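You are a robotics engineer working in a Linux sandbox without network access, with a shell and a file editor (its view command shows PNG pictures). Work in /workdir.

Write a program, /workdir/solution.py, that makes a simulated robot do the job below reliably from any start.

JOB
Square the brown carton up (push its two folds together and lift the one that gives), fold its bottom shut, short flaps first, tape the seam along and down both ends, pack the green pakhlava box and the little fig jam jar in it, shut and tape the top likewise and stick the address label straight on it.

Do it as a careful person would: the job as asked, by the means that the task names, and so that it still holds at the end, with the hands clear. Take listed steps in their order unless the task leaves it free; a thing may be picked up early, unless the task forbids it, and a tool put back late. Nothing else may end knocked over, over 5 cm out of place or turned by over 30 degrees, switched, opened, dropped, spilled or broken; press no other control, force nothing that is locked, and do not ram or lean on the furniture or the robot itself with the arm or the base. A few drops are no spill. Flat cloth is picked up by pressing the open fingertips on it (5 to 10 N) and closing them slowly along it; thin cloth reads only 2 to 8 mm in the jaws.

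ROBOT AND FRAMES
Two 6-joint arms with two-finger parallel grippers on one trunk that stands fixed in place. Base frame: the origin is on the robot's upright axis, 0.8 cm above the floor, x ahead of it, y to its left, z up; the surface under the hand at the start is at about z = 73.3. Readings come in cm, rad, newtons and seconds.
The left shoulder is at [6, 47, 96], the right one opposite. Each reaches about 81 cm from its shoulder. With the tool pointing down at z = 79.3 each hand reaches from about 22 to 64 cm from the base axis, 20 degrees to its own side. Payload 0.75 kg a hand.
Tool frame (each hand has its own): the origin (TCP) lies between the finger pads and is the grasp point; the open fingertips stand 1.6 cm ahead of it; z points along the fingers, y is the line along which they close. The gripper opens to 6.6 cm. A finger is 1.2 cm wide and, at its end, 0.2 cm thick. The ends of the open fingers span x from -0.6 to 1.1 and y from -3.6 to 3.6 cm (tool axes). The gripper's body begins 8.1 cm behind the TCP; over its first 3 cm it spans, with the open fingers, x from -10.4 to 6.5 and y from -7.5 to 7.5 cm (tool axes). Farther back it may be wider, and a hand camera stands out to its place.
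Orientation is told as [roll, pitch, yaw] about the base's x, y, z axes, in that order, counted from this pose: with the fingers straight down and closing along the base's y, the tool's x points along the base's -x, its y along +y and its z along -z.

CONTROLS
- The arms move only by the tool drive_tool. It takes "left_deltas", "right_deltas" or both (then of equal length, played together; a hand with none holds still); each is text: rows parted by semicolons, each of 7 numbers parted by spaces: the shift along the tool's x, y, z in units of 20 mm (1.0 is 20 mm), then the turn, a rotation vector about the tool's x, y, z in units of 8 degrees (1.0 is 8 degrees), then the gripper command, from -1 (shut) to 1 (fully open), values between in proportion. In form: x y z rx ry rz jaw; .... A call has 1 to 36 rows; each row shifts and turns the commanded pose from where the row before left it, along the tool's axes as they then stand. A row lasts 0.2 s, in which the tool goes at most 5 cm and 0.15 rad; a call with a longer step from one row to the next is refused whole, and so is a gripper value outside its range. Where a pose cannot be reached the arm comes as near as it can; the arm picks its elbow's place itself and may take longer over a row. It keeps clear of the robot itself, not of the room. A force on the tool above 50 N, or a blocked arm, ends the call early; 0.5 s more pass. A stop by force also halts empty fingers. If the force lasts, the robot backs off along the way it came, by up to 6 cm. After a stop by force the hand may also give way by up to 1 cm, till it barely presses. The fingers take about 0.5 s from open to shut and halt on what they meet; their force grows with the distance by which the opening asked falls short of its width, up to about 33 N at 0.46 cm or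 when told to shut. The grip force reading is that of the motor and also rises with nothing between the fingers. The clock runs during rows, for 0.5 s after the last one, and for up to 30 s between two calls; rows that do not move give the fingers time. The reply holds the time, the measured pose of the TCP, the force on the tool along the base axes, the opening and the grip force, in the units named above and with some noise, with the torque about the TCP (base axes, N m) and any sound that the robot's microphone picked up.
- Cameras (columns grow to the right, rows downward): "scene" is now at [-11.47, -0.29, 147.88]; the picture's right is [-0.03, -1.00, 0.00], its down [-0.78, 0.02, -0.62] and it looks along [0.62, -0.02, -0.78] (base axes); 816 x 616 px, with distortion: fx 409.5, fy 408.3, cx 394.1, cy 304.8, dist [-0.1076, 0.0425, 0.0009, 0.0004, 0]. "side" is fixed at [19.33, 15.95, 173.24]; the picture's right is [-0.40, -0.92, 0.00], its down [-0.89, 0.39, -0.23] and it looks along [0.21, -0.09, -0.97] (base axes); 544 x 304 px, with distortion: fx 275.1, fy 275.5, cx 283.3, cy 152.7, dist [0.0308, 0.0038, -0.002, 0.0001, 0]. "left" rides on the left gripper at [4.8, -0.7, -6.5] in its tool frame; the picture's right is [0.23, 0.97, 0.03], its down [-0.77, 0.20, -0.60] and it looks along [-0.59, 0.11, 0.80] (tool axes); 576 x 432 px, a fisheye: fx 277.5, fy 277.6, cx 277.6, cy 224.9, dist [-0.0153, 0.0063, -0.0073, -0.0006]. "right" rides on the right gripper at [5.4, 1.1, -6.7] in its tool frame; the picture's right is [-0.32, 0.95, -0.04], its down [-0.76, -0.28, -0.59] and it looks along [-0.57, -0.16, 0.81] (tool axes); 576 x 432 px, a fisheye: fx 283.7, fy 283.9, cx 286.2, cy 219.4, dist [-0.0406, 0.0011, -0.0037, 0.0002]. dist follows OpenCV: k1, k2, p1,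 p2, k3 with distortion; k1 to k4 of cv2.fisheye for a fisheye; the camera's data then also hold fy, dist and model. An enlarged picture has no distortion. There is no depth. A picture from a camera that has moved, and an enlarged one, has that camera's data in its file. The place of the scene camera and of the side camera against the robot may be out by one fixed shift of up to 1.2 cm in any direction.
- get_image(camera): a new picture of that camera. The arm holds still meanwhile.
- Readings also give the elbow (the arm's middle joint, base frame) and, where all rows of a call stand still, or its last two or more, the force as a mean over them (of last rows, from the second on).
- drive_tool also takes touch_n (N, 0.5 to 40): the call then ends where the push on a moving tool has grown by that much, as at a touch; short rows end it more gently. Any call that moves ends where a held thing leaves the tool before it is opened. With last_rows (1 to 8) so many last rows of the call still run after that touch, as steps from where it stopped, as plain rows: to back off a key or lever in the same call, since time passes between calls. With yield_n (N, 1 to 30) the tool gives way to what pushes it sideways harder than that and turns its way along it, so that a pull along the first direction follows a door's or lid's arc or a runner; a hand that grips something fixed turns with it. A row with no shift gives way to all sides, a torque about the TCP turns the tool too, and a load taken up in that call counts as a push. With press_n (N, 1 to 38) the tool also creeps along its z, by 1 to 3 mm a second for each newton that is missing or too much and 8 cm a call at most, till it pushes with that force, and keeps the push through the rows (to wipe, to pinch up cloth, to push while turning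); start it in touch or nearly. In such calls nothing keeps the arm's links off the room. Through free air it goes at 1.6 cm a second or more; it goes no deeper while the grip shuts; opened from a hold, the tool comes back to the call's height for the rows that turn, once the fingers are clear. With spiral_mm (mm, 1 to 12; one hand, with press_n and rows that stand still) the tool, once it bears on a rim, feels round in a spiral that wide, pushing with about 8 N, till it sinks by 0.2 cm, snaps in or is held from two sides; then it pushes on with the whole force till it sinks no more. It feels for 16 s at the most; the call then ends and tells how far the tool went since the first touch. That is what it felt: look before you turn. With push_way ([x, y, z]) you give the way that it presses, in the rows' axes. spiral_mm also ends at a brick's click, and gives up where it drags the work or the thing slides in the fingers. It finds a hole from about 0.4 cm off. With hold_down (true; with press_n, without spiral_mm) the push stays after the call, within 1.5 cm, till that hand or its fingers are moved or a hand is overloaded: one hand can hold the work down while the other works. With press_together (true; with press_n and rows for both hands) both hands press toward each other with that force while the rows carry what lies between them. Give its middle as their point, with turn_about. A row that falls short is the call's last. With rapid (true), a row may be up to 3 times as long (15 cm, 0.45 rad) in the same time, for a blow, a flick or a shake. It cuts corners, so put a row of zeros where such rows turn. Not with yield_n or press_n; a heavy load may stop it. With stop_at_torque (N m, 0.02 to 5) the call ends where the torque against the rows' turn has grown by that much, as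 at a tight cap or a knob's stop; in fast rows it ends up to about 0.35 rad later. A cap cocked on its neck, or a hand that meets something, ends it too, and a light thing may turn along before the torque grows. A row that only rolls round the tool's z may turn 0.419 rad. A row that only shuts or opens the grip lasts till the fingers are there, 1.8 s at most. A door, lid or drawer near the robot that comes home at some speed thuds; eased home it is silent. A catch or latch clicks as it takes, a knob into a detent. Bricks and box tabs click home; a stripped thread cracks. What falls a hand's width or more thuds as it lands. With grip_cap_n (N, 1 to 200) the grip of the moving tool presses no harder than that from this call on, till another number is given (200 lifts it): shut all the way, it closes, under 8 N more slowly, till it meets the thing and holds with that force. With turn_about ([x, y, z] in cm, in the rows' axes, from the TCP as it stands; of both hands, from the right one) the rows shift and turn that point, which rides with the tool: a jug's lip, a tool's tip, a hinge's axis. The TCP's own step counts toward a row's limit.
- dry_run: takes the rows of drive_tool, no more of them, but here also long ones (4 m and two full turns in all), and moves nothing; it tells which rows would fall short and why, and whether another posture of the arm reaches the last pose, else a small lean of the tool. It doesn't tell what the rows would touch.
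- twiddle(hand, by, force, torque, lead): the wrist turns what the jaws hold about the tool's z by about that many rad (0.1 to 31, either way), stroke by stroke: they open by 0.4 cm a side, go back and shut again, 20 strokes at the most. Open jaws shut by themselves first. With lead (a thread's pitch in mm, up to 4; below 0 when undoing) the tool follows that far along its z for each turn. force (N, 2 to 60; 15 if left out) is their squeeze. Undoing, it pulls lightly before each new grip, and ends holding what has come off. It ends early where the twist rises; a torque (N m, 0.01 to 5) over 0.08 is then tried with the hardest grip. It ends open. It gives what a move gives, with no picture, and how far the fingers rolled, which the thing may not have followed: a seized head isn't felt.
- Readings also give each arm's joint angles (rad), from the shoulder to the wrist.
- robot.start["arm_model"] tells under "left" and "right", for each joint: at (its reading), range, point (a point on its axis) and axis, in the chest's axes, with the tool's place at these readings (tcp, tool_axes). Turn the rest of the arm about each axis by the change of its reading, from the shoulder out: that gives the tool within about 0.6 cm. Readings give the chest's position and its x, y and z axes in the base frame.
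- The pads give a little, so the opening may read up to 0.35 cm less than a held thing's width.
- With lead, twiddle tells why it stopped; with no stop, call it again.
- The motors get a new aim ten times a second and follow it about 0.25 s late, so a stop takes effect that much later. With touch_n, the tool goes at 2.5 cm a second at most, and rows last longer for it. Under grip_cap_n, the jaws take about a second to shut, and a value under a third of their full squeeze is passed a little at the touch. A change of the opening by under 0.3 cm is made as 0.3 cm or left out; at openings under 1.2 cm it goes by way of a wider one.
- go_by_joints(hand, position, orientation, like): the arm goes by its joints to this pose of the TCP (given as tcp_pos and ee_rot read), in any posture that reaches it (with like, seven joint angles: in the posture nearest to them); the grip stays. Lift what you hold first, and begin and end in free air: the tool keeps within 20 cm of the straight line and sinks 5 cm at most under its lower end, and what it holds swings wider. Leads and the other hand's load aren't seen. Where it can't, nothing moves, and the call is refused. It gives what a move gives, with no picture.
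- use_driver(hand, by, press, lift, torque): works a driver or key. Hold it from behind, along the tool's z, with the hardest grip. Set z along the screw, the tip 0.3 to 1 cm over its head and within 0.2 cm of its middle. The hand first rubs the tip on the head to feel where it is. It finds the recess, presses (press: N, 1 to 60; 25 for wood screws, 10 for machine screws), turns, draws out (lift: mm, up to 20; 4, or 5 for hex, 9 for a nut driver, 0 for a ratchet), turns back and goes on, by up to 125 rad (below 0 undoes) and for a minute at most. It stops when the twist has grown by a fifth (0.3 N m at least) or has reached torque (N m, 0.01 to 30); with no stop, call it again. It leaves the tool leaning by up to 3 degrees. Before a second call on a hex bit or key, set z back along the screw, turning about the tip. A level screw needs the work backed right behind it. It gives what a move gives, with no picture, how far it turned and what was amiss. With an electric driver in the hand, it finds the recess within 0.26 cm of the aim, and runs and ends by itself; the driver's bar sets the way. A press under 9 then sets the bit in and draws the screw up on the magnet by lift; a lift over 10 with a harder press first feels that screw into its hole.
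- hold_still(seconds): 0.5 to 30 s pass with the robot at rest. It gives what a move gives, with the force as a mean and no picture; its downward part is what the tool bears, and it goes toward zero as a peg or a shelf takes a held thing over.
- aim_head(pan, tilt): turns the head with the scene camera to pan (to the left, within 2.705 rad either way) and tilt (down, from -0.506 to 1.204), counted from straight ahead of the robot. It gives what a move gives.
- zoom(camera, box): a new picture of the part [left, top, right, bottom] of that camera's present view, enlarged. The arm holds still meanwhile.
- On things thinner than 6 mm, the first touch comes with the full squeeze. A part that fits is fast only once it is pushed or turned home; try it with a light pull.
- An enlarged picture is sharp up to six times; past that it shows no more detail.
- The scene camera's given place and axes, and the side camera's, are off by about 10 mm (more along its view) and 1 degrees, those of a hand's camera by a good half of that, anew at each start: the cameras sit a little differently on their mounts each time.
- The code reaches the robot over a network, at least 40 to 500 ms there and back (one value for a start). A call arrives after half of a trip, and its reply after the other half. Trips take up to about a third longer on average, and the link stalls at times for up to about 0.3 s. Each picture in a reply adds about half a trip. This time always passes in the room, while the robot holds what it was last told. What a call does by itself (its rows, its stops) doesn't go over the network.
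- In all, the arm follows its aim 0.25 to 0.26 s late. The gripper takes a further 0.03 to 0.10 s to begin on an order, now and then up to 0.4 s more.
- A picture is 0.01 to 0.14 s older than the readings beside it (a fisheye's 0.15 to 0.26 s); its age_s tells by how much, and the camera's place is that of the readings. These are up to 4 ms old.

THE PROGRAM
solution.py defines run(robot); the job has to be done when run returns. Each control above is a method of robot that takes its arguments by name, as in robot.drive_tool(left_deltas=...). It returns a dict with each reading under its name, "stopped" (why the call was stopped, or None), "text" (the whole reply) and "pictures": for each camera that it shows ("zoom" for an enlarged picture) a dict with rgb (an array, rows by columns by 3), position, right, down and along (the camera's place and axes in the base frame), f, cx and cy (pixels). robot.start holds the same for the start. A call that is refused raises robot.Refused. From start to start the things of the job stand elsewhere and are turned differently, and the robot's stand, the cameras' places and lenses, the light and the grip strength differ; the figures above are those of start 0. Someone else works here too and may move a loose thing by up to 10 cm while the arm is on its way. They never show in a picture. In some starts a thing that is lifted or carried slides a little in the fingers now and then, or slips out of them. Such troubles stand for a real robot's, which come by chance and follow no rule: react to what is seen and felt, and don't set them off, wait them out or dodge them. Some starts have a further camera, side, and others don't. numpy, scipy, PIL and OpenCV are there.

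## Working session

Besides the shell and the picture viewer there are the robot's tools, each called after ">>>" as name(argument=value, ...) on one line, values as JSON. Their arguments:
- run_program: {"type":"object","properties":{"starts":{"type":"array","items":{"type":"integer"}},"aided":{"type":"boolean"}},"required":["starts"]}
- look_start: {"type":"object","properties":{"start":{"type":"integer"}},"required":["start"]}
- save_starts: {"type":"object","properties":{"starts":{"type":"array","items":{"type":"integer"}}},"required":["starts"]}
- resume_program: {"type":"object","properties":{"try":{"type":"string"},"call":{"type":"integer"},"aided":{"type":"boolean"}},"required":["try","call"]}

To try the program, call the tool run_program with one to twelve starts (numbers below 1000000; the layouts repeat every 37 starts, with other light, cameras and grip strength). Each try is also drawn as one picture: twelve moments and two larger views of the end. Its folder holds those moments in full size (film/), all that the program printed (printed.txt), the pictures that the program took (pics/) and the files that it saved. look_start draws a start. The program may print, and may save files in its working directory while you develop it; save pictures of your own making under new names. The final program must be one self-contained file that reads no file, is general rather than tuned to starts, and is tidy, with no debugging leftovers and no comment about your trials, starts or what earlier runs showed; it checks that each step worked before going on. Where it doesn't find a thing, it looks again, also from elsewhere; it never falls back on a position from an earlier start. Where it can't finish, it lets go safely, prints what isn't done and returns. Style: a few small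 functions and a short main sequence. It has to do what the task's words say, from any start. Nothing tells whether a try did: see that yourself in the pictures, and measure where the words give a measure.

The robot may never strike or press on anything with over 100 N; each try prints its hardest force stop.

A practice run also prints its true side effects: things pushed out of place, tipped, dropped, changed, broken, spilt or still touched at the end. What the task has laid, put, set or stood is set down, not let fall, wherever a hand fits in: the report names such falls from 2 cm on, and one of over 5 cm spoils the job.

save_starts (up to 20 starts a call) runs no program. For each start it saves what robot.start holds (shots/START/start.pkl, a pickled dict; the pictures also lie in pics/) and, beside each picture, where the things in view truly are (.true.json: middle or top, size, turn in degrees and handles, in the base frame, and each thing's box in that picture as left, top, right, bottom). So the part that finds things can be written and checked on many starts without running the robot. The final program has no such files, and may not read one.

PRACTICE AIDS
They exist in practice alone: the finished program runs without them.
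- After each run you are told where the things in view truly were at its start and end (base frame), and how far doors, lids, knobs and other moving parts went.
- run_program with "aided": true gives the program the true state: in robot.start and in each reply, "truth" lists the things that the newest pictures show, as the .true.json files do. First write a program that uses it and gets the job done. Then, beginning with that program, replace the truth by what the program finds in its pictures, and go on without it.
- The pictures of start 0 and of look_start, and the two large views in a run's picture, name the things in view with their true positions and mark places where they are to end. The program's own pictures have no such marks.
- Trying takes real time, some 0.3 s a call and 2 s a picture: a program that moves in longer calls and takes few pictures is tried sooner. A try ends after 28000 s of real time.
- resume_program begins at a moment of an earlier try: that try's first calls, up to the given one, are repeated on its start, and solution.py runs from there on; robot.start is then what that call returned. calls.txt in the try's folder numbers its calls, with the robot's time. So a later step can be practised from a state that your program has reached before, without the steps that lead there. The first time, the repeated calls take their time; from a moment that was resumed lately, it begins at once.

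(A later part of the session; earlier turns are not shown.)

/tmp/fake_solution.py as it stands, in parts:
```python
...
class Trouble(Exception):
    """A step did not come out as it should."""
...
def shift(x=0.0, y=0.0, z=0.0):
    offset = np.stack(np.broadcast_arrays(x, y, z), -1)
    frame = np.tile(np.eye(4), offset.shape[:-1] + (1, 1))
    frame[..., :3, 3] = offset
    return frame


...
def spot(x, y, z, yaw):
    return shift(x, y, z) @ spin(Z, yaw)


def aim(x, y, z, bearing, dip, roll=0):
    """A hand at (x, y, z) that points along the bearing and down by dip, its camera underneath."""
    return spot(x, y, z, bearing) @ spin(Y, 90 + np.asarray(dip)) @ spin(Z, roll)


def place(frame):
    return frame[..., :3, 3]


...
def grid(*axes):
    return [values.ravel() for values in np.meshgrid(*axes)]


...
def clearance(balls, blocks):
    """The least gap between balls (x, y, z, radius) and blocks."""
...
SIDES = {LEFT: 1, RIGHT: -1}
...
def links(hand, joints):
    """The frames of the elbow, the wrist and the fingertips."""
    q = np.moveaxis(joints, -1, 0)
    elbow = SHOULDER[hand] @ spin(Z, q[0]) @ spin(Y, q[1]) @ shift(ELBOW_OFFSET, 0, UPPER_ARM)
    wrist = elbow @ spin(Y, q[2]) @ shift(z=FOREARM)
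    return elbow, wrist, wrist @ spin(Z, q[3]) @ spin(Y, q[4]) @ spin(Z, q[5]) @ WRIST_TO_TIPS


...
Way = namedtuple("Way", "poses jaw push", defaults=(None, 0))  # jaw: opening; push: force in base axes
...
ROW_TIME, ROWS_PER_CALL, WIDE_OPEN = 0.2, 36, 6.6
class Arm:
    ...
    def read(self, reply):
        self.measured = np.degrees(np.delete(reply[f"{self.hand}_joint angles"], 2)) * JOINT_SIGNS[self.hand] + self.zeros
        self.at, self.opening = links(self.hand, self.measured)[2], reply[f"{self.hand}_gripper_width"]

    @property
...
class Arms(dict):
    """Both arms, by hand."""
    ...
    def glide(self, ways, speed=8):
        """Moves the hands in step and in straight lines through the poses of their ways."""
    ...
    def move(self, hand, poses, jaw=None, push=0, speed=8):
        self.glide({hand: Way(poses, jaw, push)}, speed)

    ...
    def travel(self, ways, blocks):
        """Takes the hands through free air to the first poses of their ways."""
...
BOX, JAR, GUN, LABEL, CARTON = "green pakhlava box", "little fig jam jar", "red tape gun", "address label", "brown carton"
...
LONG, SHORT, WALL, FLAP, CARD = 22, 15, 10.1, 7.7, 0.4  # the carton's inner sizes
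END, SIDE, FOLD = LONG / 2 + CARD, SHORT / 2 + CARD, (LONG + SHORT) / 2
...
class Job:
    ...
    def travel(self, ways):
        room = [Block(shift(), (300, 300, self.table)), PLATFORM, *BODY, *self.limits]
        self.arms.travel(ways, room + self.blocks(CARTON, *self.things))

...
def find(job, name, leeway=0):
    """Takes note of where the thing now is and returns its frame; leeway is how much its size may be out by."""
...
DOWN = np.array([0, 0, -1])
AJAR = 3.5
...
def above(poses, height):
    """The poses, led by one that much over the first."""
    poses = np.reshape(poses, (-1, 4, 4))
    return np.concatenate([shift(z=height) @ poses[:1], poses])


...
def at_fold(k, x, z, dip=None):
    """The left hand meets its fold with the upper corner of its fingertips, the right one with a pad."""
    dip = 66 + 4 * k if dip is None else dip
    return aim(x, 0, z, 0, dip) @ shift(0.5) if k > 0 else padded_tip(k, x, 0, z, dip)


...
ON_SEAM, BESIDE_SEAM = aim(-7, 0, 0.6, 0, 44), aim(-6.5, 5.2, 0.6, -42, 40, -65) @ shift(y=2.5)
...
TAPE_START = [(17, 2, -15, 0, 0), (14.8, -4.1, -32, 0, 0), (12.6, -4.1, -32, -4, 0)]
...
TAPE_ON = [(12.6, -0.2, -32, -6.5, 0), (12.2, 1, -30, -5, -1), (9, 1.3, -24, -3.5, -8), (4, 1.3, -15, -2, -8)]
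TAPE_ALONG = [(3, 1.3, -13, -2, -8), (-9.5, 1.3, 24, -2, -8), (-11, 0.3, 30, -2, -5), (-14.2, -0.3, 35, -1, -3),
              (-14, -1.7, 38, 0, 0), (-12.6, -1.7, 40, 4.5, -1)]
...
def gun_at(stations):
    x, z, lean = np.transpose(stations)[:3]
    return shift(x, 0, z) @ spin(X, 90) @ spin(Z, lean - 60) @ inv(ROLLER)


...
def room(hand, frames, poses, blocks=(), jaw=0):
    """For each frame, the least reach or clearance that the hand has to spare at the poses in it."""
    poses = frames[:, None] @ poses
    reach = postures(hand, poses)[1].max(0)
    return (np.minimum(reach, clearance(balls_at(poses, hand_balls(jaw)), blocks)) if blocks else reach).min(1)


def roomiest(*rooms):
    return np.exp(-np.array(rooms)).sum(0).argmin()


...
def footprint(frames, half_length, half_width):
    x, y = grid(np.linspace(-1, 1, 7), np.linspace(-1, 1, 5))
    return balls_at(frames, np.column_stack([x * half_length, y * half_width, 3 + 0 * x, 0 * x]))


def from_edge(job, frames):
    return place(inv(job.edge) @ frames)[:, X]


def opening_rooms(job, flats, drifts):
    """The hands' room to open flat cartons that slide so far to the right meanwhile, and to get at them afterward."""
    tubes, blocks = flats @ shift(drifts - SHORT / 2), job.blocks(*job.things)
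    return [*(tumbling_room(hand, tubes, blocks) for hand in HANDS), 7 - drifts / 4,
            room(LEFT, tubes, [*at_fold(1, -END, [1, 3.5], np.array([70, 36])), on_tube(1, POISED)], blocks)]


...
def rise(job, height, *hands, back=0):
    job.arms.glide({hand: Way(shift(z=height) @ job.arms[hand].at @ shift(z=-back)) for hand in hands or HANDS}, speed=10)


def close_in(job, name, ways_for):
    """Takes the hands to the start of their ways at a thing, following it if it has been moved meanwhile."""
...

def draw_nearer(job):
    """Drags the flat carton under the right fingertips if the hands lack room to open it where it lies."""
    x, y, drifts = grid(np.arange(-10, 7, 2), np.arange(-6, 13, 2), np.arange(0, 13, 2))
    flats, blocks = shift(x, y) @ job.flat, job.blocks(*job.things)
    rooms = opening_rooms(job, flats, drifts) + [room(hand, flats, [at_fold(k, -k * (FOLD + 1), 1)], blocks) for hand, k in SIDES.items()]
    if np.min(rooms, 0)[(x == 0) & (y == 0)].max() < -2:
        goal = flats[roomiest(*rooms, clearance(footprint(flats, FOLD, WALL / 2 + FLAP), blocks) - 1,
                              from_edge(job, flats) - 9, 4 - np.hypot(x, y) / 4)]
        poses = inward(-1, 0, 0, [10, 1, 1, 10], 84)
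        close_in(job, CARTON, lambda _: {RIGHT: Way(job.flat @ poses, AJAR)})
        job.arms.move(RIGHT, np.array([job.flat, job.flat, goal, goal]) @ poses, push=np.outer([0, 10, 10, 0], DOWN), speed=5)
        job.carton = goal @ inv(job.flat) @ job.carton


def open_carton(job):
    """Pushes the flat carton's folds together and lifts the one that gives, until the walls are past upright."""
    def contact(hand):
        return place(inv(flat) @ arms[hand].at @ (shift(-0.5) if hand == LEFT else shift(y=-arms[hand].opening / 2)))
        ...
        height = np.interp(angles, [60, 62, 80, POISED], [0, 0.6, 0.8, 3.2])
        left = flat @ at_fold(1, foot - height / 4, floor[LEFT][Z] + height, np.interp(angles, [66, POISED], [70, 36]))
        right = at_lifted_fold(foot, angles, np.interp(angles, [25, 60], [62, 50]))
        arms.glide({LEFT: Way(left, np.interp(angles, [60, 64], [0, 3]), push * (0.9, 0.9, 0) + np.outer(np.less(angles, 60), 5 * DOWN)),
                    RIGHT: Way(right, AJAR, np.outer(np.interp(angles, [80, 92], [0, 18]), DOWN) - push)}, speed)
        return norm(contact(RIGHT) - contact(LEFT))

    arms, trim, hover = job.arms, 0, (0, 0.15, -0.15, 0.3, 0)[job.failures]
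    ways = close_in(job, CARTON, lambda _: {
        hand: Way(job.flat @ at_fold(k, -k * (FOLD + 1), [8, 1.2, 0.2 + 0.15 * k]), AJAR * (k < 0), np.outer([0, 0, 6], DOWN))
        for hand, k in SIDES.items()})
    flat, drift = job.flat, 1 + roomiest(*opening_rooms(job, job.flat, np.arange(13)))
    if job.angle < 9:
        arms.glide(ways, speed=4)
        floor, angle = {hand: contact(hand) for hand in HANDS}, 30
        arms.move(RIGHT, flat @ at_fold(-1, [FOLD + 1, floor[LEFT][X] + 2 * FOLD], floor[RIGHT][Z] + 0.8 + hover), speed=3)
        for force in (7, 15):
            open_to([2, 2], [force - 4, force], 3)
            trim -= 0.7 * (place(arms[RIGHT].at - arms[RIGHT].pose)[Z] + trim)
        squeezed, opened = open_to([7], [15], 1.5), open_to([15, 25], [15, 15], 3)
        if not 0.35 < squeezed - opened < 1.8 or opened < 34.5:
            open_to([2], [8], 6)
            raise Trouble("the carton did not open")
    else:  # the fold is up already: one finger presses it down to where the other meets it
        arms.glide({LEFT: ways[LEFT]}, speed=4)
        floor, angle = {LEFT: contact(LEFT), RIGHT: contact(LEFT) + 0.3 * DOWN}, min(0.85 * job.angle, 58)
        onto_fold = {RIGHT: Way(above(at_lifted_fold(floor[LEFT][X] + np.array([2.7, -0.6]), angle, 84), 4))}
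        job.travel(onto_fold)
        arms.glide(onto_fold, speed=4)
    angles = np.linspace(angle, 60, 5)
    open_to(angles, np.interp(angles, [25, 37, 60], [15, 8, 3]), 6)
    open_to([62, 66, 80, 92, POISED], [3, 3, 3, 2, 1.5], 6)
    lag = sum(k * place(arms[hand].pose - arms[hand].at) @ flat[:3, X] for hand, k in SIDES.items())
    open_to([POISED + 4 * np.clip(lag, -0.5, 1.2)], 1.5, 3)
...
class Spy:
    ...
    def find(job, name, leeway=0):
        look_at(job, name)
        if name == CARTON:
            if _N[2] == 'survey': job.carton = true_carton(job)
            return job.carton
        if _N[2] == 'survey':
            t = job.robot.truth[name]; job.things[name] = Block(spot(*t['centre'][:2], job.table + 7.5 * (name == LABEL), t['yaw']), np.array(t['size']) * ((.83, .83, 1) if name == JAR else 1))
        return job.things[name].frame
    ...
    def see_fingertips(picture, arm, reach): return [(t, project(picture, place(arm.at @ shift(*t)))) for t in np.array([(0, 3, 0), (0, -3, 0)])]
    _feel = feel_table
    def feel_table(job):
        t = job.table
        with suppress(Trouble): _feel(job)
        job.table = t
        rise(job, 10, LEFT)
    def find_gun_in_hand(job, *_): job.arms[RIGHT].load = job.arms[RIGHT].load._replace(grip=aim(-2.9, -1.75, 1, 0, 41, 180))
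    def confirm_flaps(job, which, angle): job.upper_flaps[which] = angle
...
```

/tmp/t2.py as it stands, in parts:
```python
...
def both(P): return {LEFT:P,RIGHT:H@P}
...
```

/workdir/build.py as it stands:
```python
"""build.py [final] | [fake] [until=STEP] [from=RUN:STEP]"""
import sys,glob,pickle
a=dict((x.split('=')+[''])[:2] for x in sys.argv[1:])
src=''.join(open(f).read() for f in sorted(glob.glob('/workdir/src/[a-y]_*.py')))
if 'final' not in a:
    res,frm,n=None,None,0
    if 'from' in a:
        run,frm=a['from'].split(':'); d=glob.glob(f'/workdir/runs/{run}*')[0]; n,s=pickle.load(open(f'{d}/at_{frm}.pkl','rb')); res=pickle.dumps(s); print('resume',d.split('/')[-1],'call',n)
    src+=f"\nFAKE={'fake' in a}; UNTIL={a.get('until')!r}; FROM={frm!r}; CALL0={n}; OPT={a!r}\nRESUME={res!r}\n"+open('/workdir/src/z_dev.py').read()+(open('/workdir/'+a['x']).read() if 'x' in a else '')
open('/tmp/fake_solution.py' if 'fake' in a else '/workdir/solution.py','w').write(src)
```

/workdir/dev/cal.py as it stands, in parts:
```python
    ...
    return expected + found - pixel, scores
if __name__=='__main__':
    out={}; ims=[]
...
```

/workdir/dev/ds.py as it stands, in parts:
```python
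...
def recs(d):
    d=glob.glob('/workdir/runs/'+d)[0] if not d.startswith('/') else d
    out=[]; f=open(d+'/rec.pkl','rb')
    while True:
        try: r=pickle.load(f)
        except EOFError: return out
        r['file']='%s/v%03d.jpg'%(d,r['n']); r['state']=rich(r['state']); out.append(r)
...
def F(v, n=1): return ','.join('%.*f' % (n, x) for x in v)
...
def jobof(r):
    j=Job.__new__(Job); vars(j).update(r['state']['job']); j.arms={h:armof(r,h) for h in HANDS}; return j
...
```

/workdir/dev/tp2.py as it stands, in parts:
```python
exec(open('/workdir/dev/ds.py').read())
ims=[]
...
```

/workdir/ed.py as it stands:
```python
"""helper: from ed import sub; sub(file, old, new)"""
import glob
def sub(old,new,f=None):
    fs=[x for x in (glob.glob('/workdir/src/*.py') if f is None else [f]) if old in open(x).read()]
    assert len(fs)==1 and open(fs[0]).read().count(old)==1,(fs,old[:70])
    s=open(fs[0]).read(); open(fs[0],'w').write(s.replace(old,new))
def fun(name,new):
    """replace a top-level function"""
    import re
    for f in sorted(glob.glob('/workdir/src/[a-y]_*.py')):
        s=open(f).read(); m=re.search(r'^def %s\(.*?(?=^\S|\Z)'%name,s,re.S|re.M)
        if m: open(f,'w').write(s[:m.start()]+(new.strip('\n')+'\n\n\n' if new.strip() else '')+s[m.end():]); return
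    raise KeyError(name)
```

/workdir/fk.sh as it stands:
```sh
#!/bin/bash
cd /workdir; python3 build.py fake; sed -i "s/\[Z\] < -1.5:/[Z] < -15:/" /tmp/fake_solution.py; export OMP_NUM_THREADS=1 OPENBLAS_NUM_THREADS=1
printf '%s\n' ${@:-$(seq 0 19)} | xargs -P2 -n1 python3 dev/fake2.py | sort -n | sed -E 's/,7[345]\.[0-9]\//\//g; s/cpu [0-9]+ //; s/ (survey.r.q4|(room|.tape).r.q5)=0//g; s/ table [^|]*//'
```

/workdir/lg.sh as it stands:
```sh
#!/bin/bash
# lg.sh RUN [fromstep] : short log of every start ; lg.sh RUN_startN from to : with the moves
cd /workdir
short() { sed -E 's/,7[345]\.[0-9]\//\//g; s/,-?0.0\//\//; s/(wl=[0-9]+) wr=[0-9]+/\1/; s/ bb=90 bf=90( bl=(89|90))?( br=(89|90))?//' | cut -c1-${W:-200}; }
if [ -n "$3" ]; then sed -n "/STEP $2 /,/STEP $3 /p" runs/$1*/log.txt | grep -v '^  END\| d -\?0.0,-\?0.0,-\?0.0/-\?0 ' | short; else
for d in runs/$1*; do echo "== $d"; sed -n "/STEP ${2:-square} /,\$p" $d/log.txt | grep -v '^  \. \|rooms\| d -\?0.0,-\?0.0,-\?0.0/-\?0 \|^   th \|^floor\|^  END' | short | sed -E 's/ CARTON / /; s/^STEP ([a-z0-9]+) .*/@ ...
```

View /workdir/runs/112_start75/film.png

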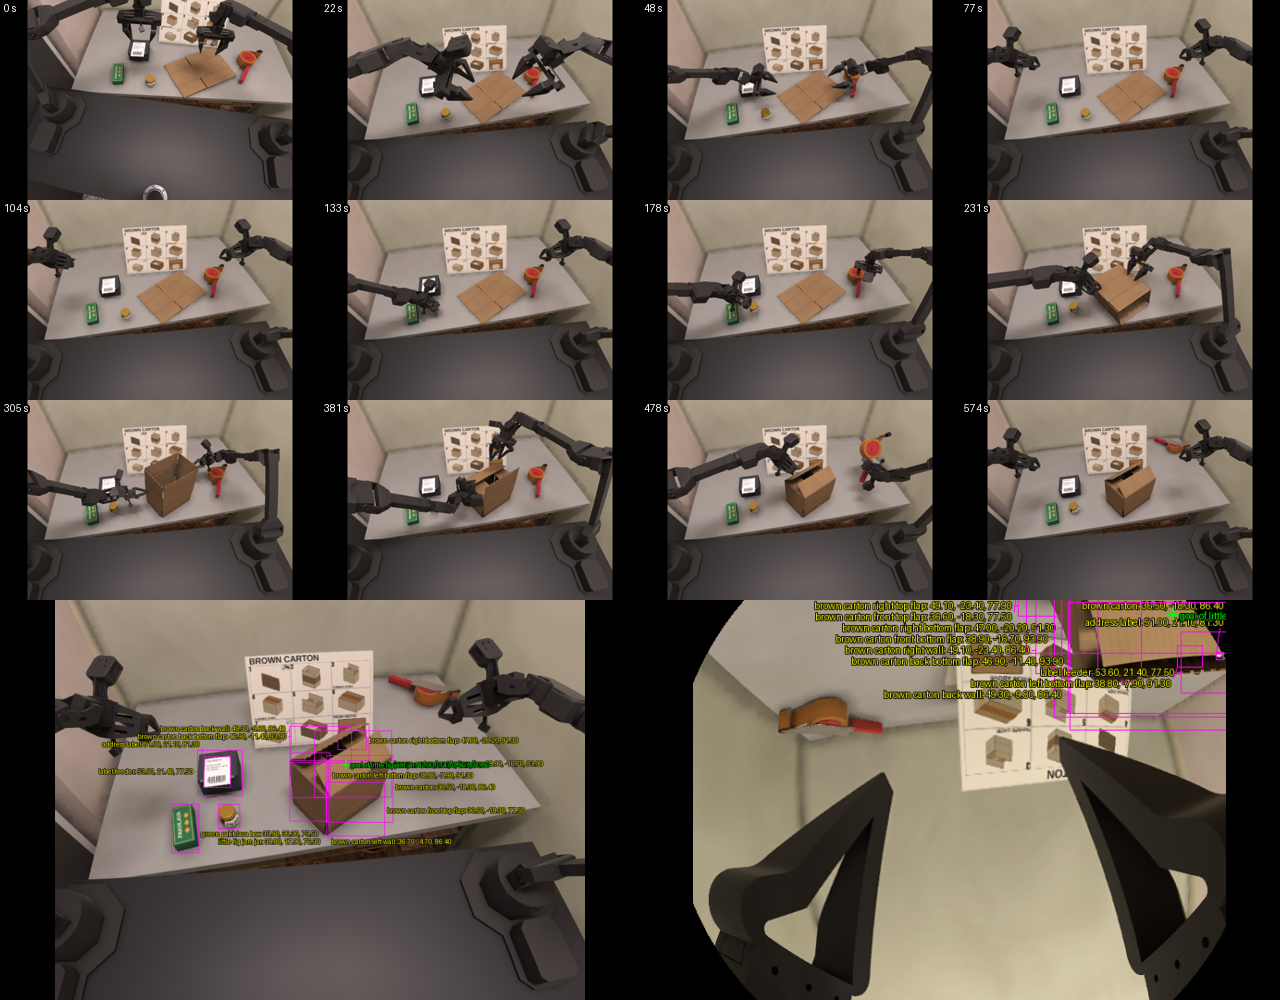

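```bash
cd /workdir && cat > /tmp/gp.py <<'E'
exec(open('/workdir/dev/ds.py').read())
def replay(run,n,verbose=True):
    r=[r for r in recs(run) if r['n']==n][0]; j=jobof(r); A=Arms.__new__(Arms); A.update(j.arms); j.arms=A; got=[]
    A.sweep=lambda t: got.append(t); A.settle=lambda a: None
    arm=A[RIGHT]
    j.travel({RIGHT: Way(j.rim @ gun_at(TAPE_START + TAPE_ON + TAPE_ALONG) @ arm.load.grip), LEFT: Way(j.rim @ above(ON_SEAM, 7), WIDE_OPEN)})
    q=np.array([arm.joints]+[s[0] for t in got if RIGHT in t for s in t[RIGHT]]); G=links(RIGHT,q)[2]@inv(arm.load.grip); c=place(G@shift(3,0,2.9))
    for i in range(0,len(q),2): print(i,F(q[i],0),'com',F(c[i]-(0,0,j.table),0),'gravity in gun',F(-G[i,2,:3]),'v %.0f'%(norm(c[i]-c[max(i-1,0)])*5))
if __name__=='__main__': replay(sys.argv[1],int(sys.argv[2]))
E
python3 /tmp/gp.py 112_start75 168; grep -h 'gun: grip' runs/112_start{58,127}/log.txt runs/105_start38/log.txt runs/092_start38/log.txt | cut -c1-40 | paste - - - -; grep -l 'left the tool' runs/*/log.txt | while read f; do echo -n "$f "; grep -h '^  \..*left the tool' $f | sed -E 's/^  \. ([0-9]+ [a-z_]+).* (heard: thud )?stopped in (row [0-9]+ .[a-z]+).*/\1 \3/' | tr '\n' ';'; grep -c 'thud.*left the tool' $f; done
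```

```text
0 2,4,140,-165,34,11 com 54,-49,26 gravity in gun -0.8,-0.3,-0.6 v 0
2 4,3,138,-157,30,14 com 54,-50,27 gravity in gun -0.7,-0.5,-0.6 v 3
4 6,2,136,-149,26,17 com 54,-51,27 gravity in gun -0.6,-0.6,-0.6 v 1
6 7,2,134,-140,23,20 com 54,-51,27 gravity in gun -0.4,-0.7,-0.6 v 0
8 9,1,132,-133,19,23 com 54,-51,26 gravity in gun -0.3,-0.8,-0.6 v 1
10 10,-0,129,-125,16,26 com 54,-50,26 gravity in gun -0.1,-0.8,-0.5 v 3
12 11,-1,128,-117,13,29 com 54,-48,26 gravity in gun 0.1,-0.9,-0.5 v 4
14 13,-2,126,-110,9,32 com 54,-47,26 gravity in gun 0.2,-0.9,-0.5 v 5
16 14,-2,124,-102,6,35 com 54,-44,26 gravity in gun 0.4,-0.8,-0.4 v 6
18 16,-3,122,-95,3,38 com 54,-42,26 gravity in gun 0.6,-0.8,-0.3 v 7
20 17,-4,120,-88,-0,40 com 54,-39,27 gravity in gun 0.7,-0.7,-0.3 v 8
22 18,-4,118,-81,-3,43 com 54,-36,28 gravity in gun 0.8,-0.5,-0.2 v 8
24 20,-5,116,-74,-6,46 com 54,-33,30 gravity in gun 0.9,-0.4,-0.1 v 9
26 21,-6,114,-67,-9,49 com 54,-30,32 gravity in gun 1.0,-0.3,0.0 v 10
  gun: grip -3.0,-1.8,1.1 dip 67 true -0	  gun: grip -3.4,-1.8,1.7 dip 68 true -0	  gun: grip -2.4,-1.8,1.5 dip 40 true 0.	  gun: grip -3.9,-1.8,3.1 dip 44 true -0
  gun: grip -2.9,-1.8,1.1 dip 64 true -0	  gun: grip -3.0,-1.8,1.3 dip 63 true -0	  gun: grip -2.6,-1.8,1.3 dip 51 true 0.	  gun: grip -2.8,-1.8,1.1 dip 51 true 0.
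  gun: grip -2.5,-1.8,1.4 dip 43 true 0.	  gun: grip -3.5,-1.8,1.0 dip 40 true -0	  gun: grip -2.5,-1.8,1.4 dip 43 true 0.	  gun: grip -3.5,-1.8,0.9 dip 40 true -0
  gun: grip -2.5,-1.8,1.4 dip 42 true 0.	  gun: grip -3.8,-1.8,1.1 dip 40 true -0	  gun: grip -2.5,-1.8,1.5 dip 42 true 0.	  gun: grip -3.4,-1.8,1.1 dip 40 true -0
  gun: grip -2.5,-1.8,1.4 dip 42 true 0.	  gun: grip -3.2,-1.8,1.1 dip 40 true -0	  gun: grip -2.4,-1.8,1.5 dip 40 true 0.	  gun: grip -3.4,-1.8,1.1 dip 39 true -0
  gun: grip -3.0,-1.8,1.3 dip 45	  gun: grip -5.7,-1.8,1.4 dip 45	  gun: grip -5.5,-1.8,1.5 dip 45	  gun: grip -4.9,-1.8,1.3 dip 45
  gun: grip -4.9,-1.8,1.4 dip 45	  gun: grip -3.8,-1.8,1.4 dip 45		
runs/069_start6/log.txt 45 rise row 5 (right;0
runs/073_start19/log.txt 46 rise row 5 (right;0
runs/077_start19/log.txt 208 travel row 16 (right;0
runs/088_start19/log.txt 324 rise row 5 (left;0
runs/092_start41/log.txt 342 set_down row 8 (right;0
runs/092_start47/log.txt 172 travel row 36 (right;1
runs/098_start44/log.txt 109 rise row 3 (right;0
runs/100_start44/log.txt 109 bend_past_square row 4 (right;0
runs/101_start44/log.txt 113 bend_past_square row 1 (right;0
runs/103_start44/log.txt 113 bend_past_square row 3 (right;0
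runs/108_start74/log.txt 352 travel row 10 (right;0
runs/108_start83/log.txt 322 travel row 11 (right;0
runs/110_start23/log.txt 181 set_down row 1 (right;0
runs/112_start75/log.txt 169 travel row 21 (right;1
```

```bash
cd /workdir && for d in runs/1{08,12}_start*; do grep -h 'feel_table:' $d/log.txt | sed -E 's/.* l e=[^,]+,[^,]+,([^ ]+) r[0-9]+ F=[^,]+,[^,]+,([^ ]+) .*/\1:\2/' | tr '\n' ' '; echo; done | paste - -; sed -E 's/ready.r.q4=0|lay.both.gap=-2.[0-9]|spread.r.q3=0|back.l.q3=0| edge [^|]*| pack [^ ]*|work //g; s/\.0//g; s/DONE [0-9]+ t=[0-9]+/OK/; s/ +/ /g' /tmp/syn.txt | grep -v 'OK *$' | cut -c1-260
```

```text
-0.9:3 -0.8:3 -0.8:4 -1.0:4 -0.4:13 0.2:25 	-1.1:3 -1.0:3 -1.2:3 -0.9:3 -0.4:13 0.1:19 
-0.9:3 -0.9:3 -1.1:2 -0.7:8 -0.3:16 0.3:25 	-0.7:4 -0.6:6 0.0:20 
-1.6:4 -1.3:4 -1.5:4 -1.0:6 -0.5:16 0.1:23 	-0.9:3 -0.5:10 0.1:22 
-1.2:4 -0.5:11 0.0:21 	-1.0:3 -1.1:3 -1.1:7 -0.5:15 0.1:28 
-0.9:8 -0.3:16 0.2:24 	-1.9:1 -1.6:8 -1.0:11 -0.4:12 0.2:18 
-1.4:2 -1.5:6 -0.9:12 -0.4:20 0.2:24 	-0.9:2 -0.7:9 -0.1:20 0.5:28 
-0.8:3 -0.9:2 -0.9:3 -0.4:13 0.2:26 	-1.5:2 -1.6:6 -1.0:9 -0.5:14 0.2:16 
102 34,33/13 32,19/-85 50,28/-60 40,-7/-67 46,-42/27 # 102 40,-10/-53| 40,-10/-53| OK bshort.r.q2=0 blong.r.q2=0 jar.l.q3=0 
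106 36,23/25 40,11/-108 55,18/-101 50,-13/-56 67,-54/-25 # 106 43,-16/-59| 43,-14/-59| OK square.l.q5=0 
110 41,30/-22 39,23/-101 58,27/-88 44,-7/-106 62,-47/40 # 110 43,-14/-59| 43,-14/-59| OK survey.l.q2=0 box.l.littl=-0.5 
111 35,26/3 36,15/-114 52,17/-94 37,-14/-106 40,-45/10 # 111 43,-14/-59| 43,-14/-59| OK room.r.body=-2.1 room.r.q2=0 btape.r.body=-2.6 ttape.r.body=-2.6 
112 33,34/7 31,25/-91 49,32/-56 38,1/-57 45,-40/61 # 112 43,-14/-59| 43,-14/-59| OK label.l.body=-0.1 
117 41,26/7 42,13/-75 58,19/-61 47,-12/-110 55,-50/72 # 117 43,-14/-59| 43,-14/-59| OK survey.l.q2=0 survey.l.q1=0 square.l.addre=-0.5 
118 37,40/3 46,25/-110 57,32/-89 48,0/-73 56,-37/12 # 118 43,-14/-59| 43,-14/-59| OK btape.r.q3=0 ttape.r.q3=0 
120 40,24/-4 43,12/-108 58,19/-84 48,-15/-91 51,-50/-19 # 120 43,-14/-59| 43,-14/-59| OK survey.l.q2=0 survey.l.q1=0 square.l.q1=0 
121 38,31/16 35,12/-67 53,21/-66 44,-11/-58 58,-44/11 # 121 43,-16/-59| 43,-14/-59| OK room.r.q3=0 square.r.q1=0 
122 41,27/-2 40,13/-85 57,20/-65 48,-13/-75 54,-48/-26 # 122 40,-10/-53| 40,-10/-53| OK bshort.r.q2=0 blong.r.q2=0 
124 39,31/15 44,25/-79 53,30/-73 44,3/-56 56,-41/-11 # 124 43,-14/-59| 43,-14/-59| OK square.r.q2=0 square.r.q1=0 btape.r.q3=0 box.l.littl=-0.2 ttape.r.q3=0 
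126 24,39/32 27,26/-108 45,34/-108 39,1/-104 56,-40/19 # 126 43,-14/-59| 43,-14/-59| OK box.l.body=-0.1 
127 34,27/-8 30,13/-87 52,27/-68 31,-13/-58 47,-52/12 # 127 43,-14/-59| 43,-14/-59| OK survey.l.body=-0.1 square.l.body=-2 
129 38,27/32 35,15/-84 52,24/-59 45,-13/-107 47,-47/39 # 129 43,-14/-59| 43,-14/-59| OK survey.l.q2=0 survey.l.q1=0 
130 34,23/-27 34,15/-101 52,19/-58 40,-15/-72 56,-53/-22 # 130 41.5,-14/-56| 41.5,-14/-56| OK t1.r.q4=0 box.l.littl=-0.1 
131 41,32/-23 41,24/-114 58,23/-80 44,-6/-70 47,-39/-28 # 131 43,-14/-59| 43,-14/-59| OK box.l.littl=-0.9 
134 40,37/-53 43,20/-115 57,26/-70 47,-9/-108 61,-47/-1 # 134 43,-14/-59| 43,-14/-59| OK survey.l.q2=0 survey.l.q1=0 
135 35,28/-4 40,18/-119 52,23/-106 45,-13/-104 53,-48/75 # 135 43,-14/-59| 43,-14/-59| OK survey.l.q2=0 survey.l.q1=0 
136 37,25/-18 36,11/-101 52,18/-82 35,-14/-103 39,-51/21 # 136 38.5,-16/-59| 40,-14/-59| OK btape.r.body=-1 ttape.r.body=-1 
141 38,41/4 36,23/-67 54,32/-80 46,1/-106 60,-34/63 # 141 43,-14/-59| 43,-14/-59| OK room.r.limit=-0.1 
143 35,42/-16 34,32/-97 53,31/-72 40,-2/-93 53,-40/54 # 143 40,-10/-53| 40,-10/-53| OK bshort.r.q2=0 
144 38,18/5 43,12/-79 55,19/-68 45,-9/-101 56,-52/-36 # 144 43,-14/-59| 43,-14/-59| OK square.l.addre=0.2 t1.l.littl=-0.1 box.l.q3=0 jar.l.q1=0 jar.l.q4=0 
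146 34,29/34 38,17/-108 53,24/-66 47,-8/-104 66,-49/16 # 146 43,-14/-59| 43,-14/-59| OK survey.l.q1=0 survey.l.q2=0 
148 42,35/25 37,24/-66 56,24/-94 45,-7/-55 50,-45/-3 # 148 43,-14/-59| 43,-14/-59| OK room.r.q3=0 square.l.q3=0 btape.r.q3=0 ttape.r.q3=0 
149 33,27/16 31,14/-84 47,26/-113 40,-13/-58 44,-48/53 # 149 43,-14/-59| 43,-14/-59| OK square.l.q3=0 
150 30,37/-17 28,29/-101 49,32/-95 34,-0/-60 51,-39/53 # 150 38.5,-10/-53| 38.5,-10/-53| OK box.l.littl=-0.7 
152 33,26/10 33,16/-91 50,23/-108 40,-9/-67 48,-49/71 # 152 41.5,-14/-56| 41.5,-14/-56| OK t1.r.q4=0 
153 43,35/2 44,19/-118 56,29/-95 46,-8/-106 57,-46/67 # 153 41.5,-12/-56| 41.5,-12/-56| OK survey.l.q2=0 square.l.q1=0 square.l.q2=0 
154 34,38/-29 40,21/-115 52,29/-120 43,-7/-63 56,-44/14 # 154 43,-14/-59| 43,-14/-59| OK room.r.q3=0 
```

```bash
cd /workdir && for s in 21 58 95; do W=170 ./lg.sh 112_start$s square t1 | grep 'draw_nearer\|SEE\|rooms open' | head -5; done; W=170 ./lg.sh 112_start58 square t1 | grep 'bend_past'; W=170 ./lg.sh 112_start95 square t1 | grep 'bend_past' | head -4
```

```text
  rooms draw_nearer 457 2.9,8.6,6.0,1.8,4.2,10.3,10.7,1.1,1.5
  . 70 draw_nearer:1100 r e=-0.0,0.0,-0.1 r0 F=1,1,-5 w3.5
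  71 SEE carton s q1.09 42.3,-18.9/-110 d 3.2,4.2/-3 v -0 err -0.1,0.1/-0.7 
  73 SEE carton s q1.20 42.2,-18.9/-110 d -0.0,-0.1/-0 v 1 err -0.2,0.1/-1.1 
  rooms open_carton 6 -0.8,4.6,5.5,-8.8
  rooms draw_nearer 457 2.7,8.7,6.0,1.8,4.2,10.4,10.7,1.2,1.5
  69 SEE carton s q1.27 45.4,-22.7/-106 d 0.1,0.0/-0 v 2 err 0.0,0.1/-0.3 
  . 70 draw_nearer:1100 r e=-0.0,-0.0,-0.1 r0 F=2,0,-6 w3.5
  71 SEE carton s q0.97 40.7,-15.9/-110 d 0.9,1.6/-4 v 2 err 0.0,-0.0/-0.2 
  rooms open_carton 0 -0.7,10.1,7.0,-0.4
  rooms draw_nearer 457 2.8,8.6,6.0,1.9,4.2,10.3,10.7,1.2,1.5
  . 70 draw_nearer:1100 r e=0.1,-0.0,-0.0 r0 F=0,1,-5 w3.5
  71 SEE carton s q0.99 42.6,-19.2/-111 d 3.5,4.5/-4 v 1 err -0.1,0.1/-0.5 
  73 SEE carton s q1.11 42.5,-19.2/-110 d 0.0,-0.1/0 v 2 err -0.2,0.1/-0.4 
  rooms open_carton 4 -0.9,5.4,6.0,-8.8
  . 83 bend_past_square:1156 l e=-0.4,-0.1,-0.2 r1 F=4,0,23 w3.0
  . 84 bend_past_square:1158 r e=-0.1,-0.1,-0.1 r1 F=-0,-2,8 w5.0
  . 85 bend_past_square:1159 l e=0.1,-0.1,-0.3 r0 F=2,-1,-4 w3.0 r e=-0.1,0.0,-0.1 r0 F=-2,-1,18 w5.0
  . 86 bend_past_square:1160 r e=-0.2,0.1,-0.2 r1 F=-5,-5,9 w5.0
  . 87 bend_past_square:1161
  . 88 bend_past_square:1162 r e=0.1,0.1,-0.0 r0 F=7,5,-4 w5.0
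  . 83 bend_past_square:1156 l e=-0.4,-0.2,0.1 r1 F=-7,7,15 w3.0
  . 84 bend_past_square:1158 r e=-0.2,-0.2,-0.6 r1 F=2,1,3 w5.0
  . 85 bend_past_square:1159 l e=0.1,-0.1,0.0 r0 F=14,-11,-1 w3.0 r e=-0.6,-0.5,-1.7 r2 F=-0,-0,2 w5.0
  . 86 bend_past_square:1160 r e=-0.4,-0.4,-0.9 r2 F=-5,-3,2 w5.0
```

```bash
cd /workdir && cat > /tmp/e.py <<'E'
from ed import *
fun('draw_nearer','''
def draw_nearer(job):
    """Pulls the flat carton by its far edge while the hands lack room to open it. A pull off the middle also turns it."""
    x, pull, drifts = grid(np.arange(-12, 13, 4), np.arange(0, 10, 1.5), np.arange(0, 13, 2))
    hook, blocks = aim(0, WALL / 2 + FLAP + np.array([2.5, 2.5, 0.8, 2.5]), [8, 0.3, 0.3, 8], 90, 58), job.blocks(*job.things)
    for _ in range(3):
        flats = job.flat @ spot(0, -pull, 0, -x * pull / 2)
        rooms = opening_rooms(job, flats, drifts) + [room(hand, flats, [at_fold(k, -k * (FOLD + 1), 1)], blocks) for hand, k in SIDES.items()]
        best = roomiest(*rooms, room(RIGHT, job.flat @ shift(x), hook), from_edge(job, flats) - 7, 4 - pull / 4,
                        clearance(footprint(flats, FOLD, WALL / 2 + FLAP), blocks) - 1)
        if job.angle > 20 or not pull[best] or np.min(rooms, 0)[pull == 0].max() > -1.5:
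            break
        poses = shift(x[best]) @ hook
        close_in(job, CARTON, lambda _: {RIGHT: Way(job.flat @ poses, 5)})
        job.arms.move(RIGHT, np.array([job.flat, job.flat, flats[best], flats[best]]) @ poses, speed=5)
        find(job, CARTON)
''')
fun('feel_table','''
def touch_down(job, hand, pose, height):
    """Lowers a hand from that height over the pose until the table bears it."""
    arm, forces = job.arms[hand], []
    for height in np.arange(height, -4, -0.3):
        job.arms.move(hand, shift(z=height) @ pose, speed=4)
        forces.append(arm.force[Z])
        if forces[-1] > forces[0] + 7:
            return
    raise Trouble("the table is not to be felt")


def feel_table(job):
    beside = job.carton @ at_fold(1, -FOLD - 2, 0.45)
    job.travel({LEFT: Way(above(beside, 8), 0)})
    touch_down(job, LEFT, beside, 2)
    job.table += place(job.arms[LEFT].at - beside)[Z]
    rise(job, 8, LEFT)
''')
sub('''        self.at, self.opening = links(self.hand, self.measured)[2], reply[f"{self.hand}_gripper_width"]
''','''        self.at = links(self.hand, self.measured)[2]
        self.opening, self.force = reply[f"{self.hand}_gripper_width"], reply[f"{self.hand}_ft_force"]
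''')
sub('''    ways = close_in(job, CARTON, lambda _: {
        hand: Way(job.flat @ at_fold(k, -k * (FOLD + 1), [8, 1.2, 0.2 + 0.15 * k]), AJAR * (k < 0), np.outer([0, 0, 6], DOWN))
        for hand, k in SIDES.items()})
''','''    ways = close_in(job, CARTON, lambda _: {
        hand: Way(job.flat @ at_fold(k, -k * (FOLD + 1), [8, 0.2 + 0.15 * k]), AJAR * (k < 0)) for hand, k in SIDES.items()})
''')
sub('''    if job.angle < 9:
        arms.glide(ways, speed=4)
''','''    touch_down(job, LEFT, ways[LEFT].poses[1], 0.8)
    if job.angle < 9:
        touch_down(job, RIGHT, ways[RIGHT].poses[1], 0.8)
''')
sub('''        arms.glide({LEFT: ways[LEFT]}, speed=4)
''','')
sub('''    _feel = feel_table
    def feel_table(job):
        t = job.table
        with suppress(Trouble): _feel(job)
        job.table = t
        rise(job, 10, LEFT)
''','''    def touch_down(job, hand, pose, height): job.arms.move(hand, pose)
''')
E
PYTHONPATH=. python3 /tmp/e.py && ./fk.sh 11 13 106 117 120 135 144 153 | sed -E 's/ready.r.q4=0|lay.both.gap=-2.[0-9]|spread.r.q3=0|back.l.q3=0| edge [^|]*| pack [^ ]*|work //g; s/\.0//g; s/DONE [0-9]+ t=[0-9]+/OK/; s/ +/ /g; s/.*#//'; for s in 11 13 106 117 120 135 144 153; do grep -h 'rooms draw\|rooms open' /tmp/fake/$s/log.txt | cut -c9- | tr '\n' ' '; echo; done; python3 build.py until=bshort
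```

```text
11 43,-14/-59| 43,-14/-59| OK square.l.q1=0 
13 43,-14/-59| 43,-14/-59| OK square.l.q1=0 
 106 43,-16/-59| 43,-14/-59| OK square.r.q2=0 square.r.q1=0 square.l.q5=0 t1.r.q1=0 
 117 43,-14/-59| 43,-14/-59| OK survey.l.q2=0 survey.l.q1=0 square.l.q2=0 square.l.q1=0 t1.l.q1=0 
 120 43,-14/-59| 43,-14/-59| FAILED square Trouble(OutOfReach("the is out of the left hand's reach")) [('attempt', 1561)] survey.l.q2=0 survey.l.q1=0 square.l.q2=0 square.l.q1=0
 135 43,-14/-59| 43,-14/-59| OK survey.l.q2=0 survey.l.q1=0 square.l.q2=0 square.l.q1=0 
 144 43,-14/-59| 43,-14/-59| OK square.l.addre=0.2 t1.l.littl=-0.1 box.l.q3=0 jar.l.q1=0 jar.l.q4=0 
 153 41.5,-12/-56| 41.5,-12/-56| OK survey.l.q1=0 square.l.q1=0 square.l.q2=0 
draw_nearer 120 2.9,4.8,6.5,1.6,3.2,2.9,4.2,3.4,3.2,10.5 open_carton 0 1.2,5.1,7.0,-0.5 
draw_nearer 210 4.9,4.3,7.0,6.4,8.2,3.5,1.7,4.0,2.5,7.3 draw_nearer 210 4.9,4.3,7.0,6.4,8.2,3.5,1.7,4.0,2.5,7.3 draw_nearer 210 4.9,4.3,7.0,6.4,8.2,3.5,1.7,4.0,2.5,7.3 open_carton 3 -1.3,2.1,6.2,-0.5 
draw_nearer 315 5.6,0.5,7.0,2.1,2.7,1.0,-6.0,8.2,1.8,4.4 draw_nearer 315 5.6,0.5,7.0,2.1,2.7,1.0,-6.0,8.2,1.8,4.4 draw_nearer 315 5.6,0.5,7.0,2.1,2.7,1.0,-6.0,8.2,1.8,4.4 open_carton 0 5.0,-7.5,7.0,2.3 
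draw_nearer 207 2.2,3.1,5.0,2.7,4.4,5.6,0.8,0.4,2.5,3.9 draw_nearer 207 2.2,3.1,5.0,2.7,4.4,5.6,0.8,0.4,2.5,3.9 draw_nearer 207 2.2,3.1,5.0,2.7,4.4,5.6,0.8,0.4,2.5,3.9 open_carton 0 -1.1,5.5,7.0,-8.8 
draw_nearer 260 2.6,3.7,6.5,3.9,6.2,4.2,2.2,2.4,2.1,10.5 draw_nearer 260 2.6,3.7,6.5,3.9,6.2,4.2,2.2,2.4,2.1,10.5 draw_nearer 260 2.6,3.7,6.5,3.9,6.2,4.2,2.2,2.4,2.1,10.5 open_carton 8 -1.9,-0.4,5.0,-9.1 draw_nearer 260 2.6,3.7,6.5,3.9,6.2,4.2,2.2,2.4,2.1,10.5 draw_nearer 260 2.6,3.7,6.5,3.9,6.2,4.2,2.2,2.4,2.1,10.5 draw_nearer 260 2.6,3.7,6.5,3.9,6.2,4.2,2.2,2.4,2.1,10.5 open_carton 8 -1.9,-0.4,5.0,-9.1 draw_nearer 260 2.6,3.7,6.5,3.9,6.2,4.2,2.2,2.4,2.1,10.5 draw_nearer 260 2.6,3.7,6.5,3.9,6.2,4.2,2.2,2.4,2.1,10.5 draw_nearer 260 2.6,3.7,6.5,3.9,6.2,4.2,2.2,2.4,2.1,10.5 open_carton 8 -1.9,-0.4,5.0,-9.1 draw_nearer 260 2.6,3.7,6.5,3.9,6.2,4.2,2.2,2.4,2.1,10.5 draw_nearer 260 2.6,3.7,6.5,3.9,6.2,4.2,2.2,2.4,2.1,10.5 draw_nearer 260 2.6,3.7,6.5,3.9,6.2,4.2,2.2,2.4,2.1,10.5 open_carton 8 -1.9,-0.4,5.0,-9.1 draw_nearer 260 2.6,3.7,6.5,3.9,6.2,4.2,2.2,2.4,2.1,10.5 draw_nearer 260 2.6,3.7,6.5,3.9,6.2,4.2,2.2,2.4,2.1,10.5 draw_nearer 260 2.6,3.7,6.5,3.9,6.2,4.2,2.2,2.4,2.1,10.5 open_carton 8 -1.9,-0.4,5.0,-9.1 
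draw_nearer 112 2.9,4.2,7.0,2.5,2.9,5.7,5.0,3.1,3.2,2.7 draw_nearer 112 2.9,4.2,7.0,2.5,2.9,5.7,5.0,3.1,3.2,2.7 draw_nearer 112 2.9,4.2,7.0,2.5,2.9,5.7,5.0,3.1,3.2,2.7 open_carton 0 0.4,4.0,7.0,-7.3 
draw_nearer 214 0.9,2.5,5.0,4.5,3.1,3.1,3.0,0.1,2.5,5.1 draw_nearer 214 0.9,2.5,5.0,4.5,3.1,3.1,3.0,0.1,2.5,5.1 draw_nearer 214 0.9,2.5,5.0,4.5,3.1,3.1,3.0,0.1,2.5,5.1 open_carton 1 -1.4,3.6,6.8,0.8 
draw_nearer 165 3.7,6.0,5.0,2.7,3.0,8.0,2.3,1.7,2.9,4.0 open_carton 0 -1.0,6.9,7.0,-0.8 
```

```bash
cd /workdir && cat > /tmp/e.py <<'E'
from ed import *
sub("[8, 0.3, 0.3, 8], 90, 58)","[8, 0.4, 0.4, 8], 90, 51)")
sub('''flats[best], flats[best]]) @ poses, speed=5)
''','''flats[best], flats[best]]) @ poses, speed=5)
        job.carton = flats[best]
''')
E
PYTHONPATH=. python3 /tmp/e.py; cat > fks.sh <<'E'
#!/bin/bash
/workdir/fk.sh "$@" | sed -E 's/ready.r.q4=0|lay.both.gap=-2.[0-9]|spread.r.q3=0|back.l.q3=0| edge [^|]*| pack [^ ]*|work //g; s/\.0//g; s/DONE [0-9]+ t=[0-9]+/OK/; s/ +/ /g; s/.*#//' | cut -c1-200
E
chmod +x fks.sh; ./fks.sh 13 106 117 120 135 144; for s in 13 106 117 120 135 144; do grep -h 'rooms draw\|rooms open' /tmp/fake/$s/log.txt | head -5 | cut -c9- | sed -E 's/draw_nearer ([0-9]+).*/\1/' | tr '\n' ' '; echo; done; python3 build.py until=bshort
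```

```text
13 43,-14/-59| 43,-14/-59| OK 
 106 43,-16/-59| 43,-14/-59| OK square.r.q1=0 t1.r.q4=0 
 117 43,-14/-59| 43,-14/-59| OK survey.l.q2=0 survey.l.q1=0 
 120 43,-14/-59| 43,-14/-59| OK survey.l.q2=0 survey.l.q1=0 
 135 43,-14/-59| 43,-14/-59| OK survey.l.q2=0 survey.l.q1=0 
 144 43,-14/-59| 43,-14/-59| OK box.l.q3=0 jar.l.q1=0 jar.l.q4=0 
210 42 open_carton 0 4.8,4.3,7.0,6.4 
315 77 open_carton 0 5.6,0.5,7.0,2.1 
207 46 open_carton 8 2.2,3.1,5.0,2.7 
260 43 open_carton 2 2.6,3.7,6.5,3.9 
106 43 open_carton 2 3.1,3.0,6.5,3.1 
214 46 open_carton 8 0.9,2.5,5.0,4.5 
```

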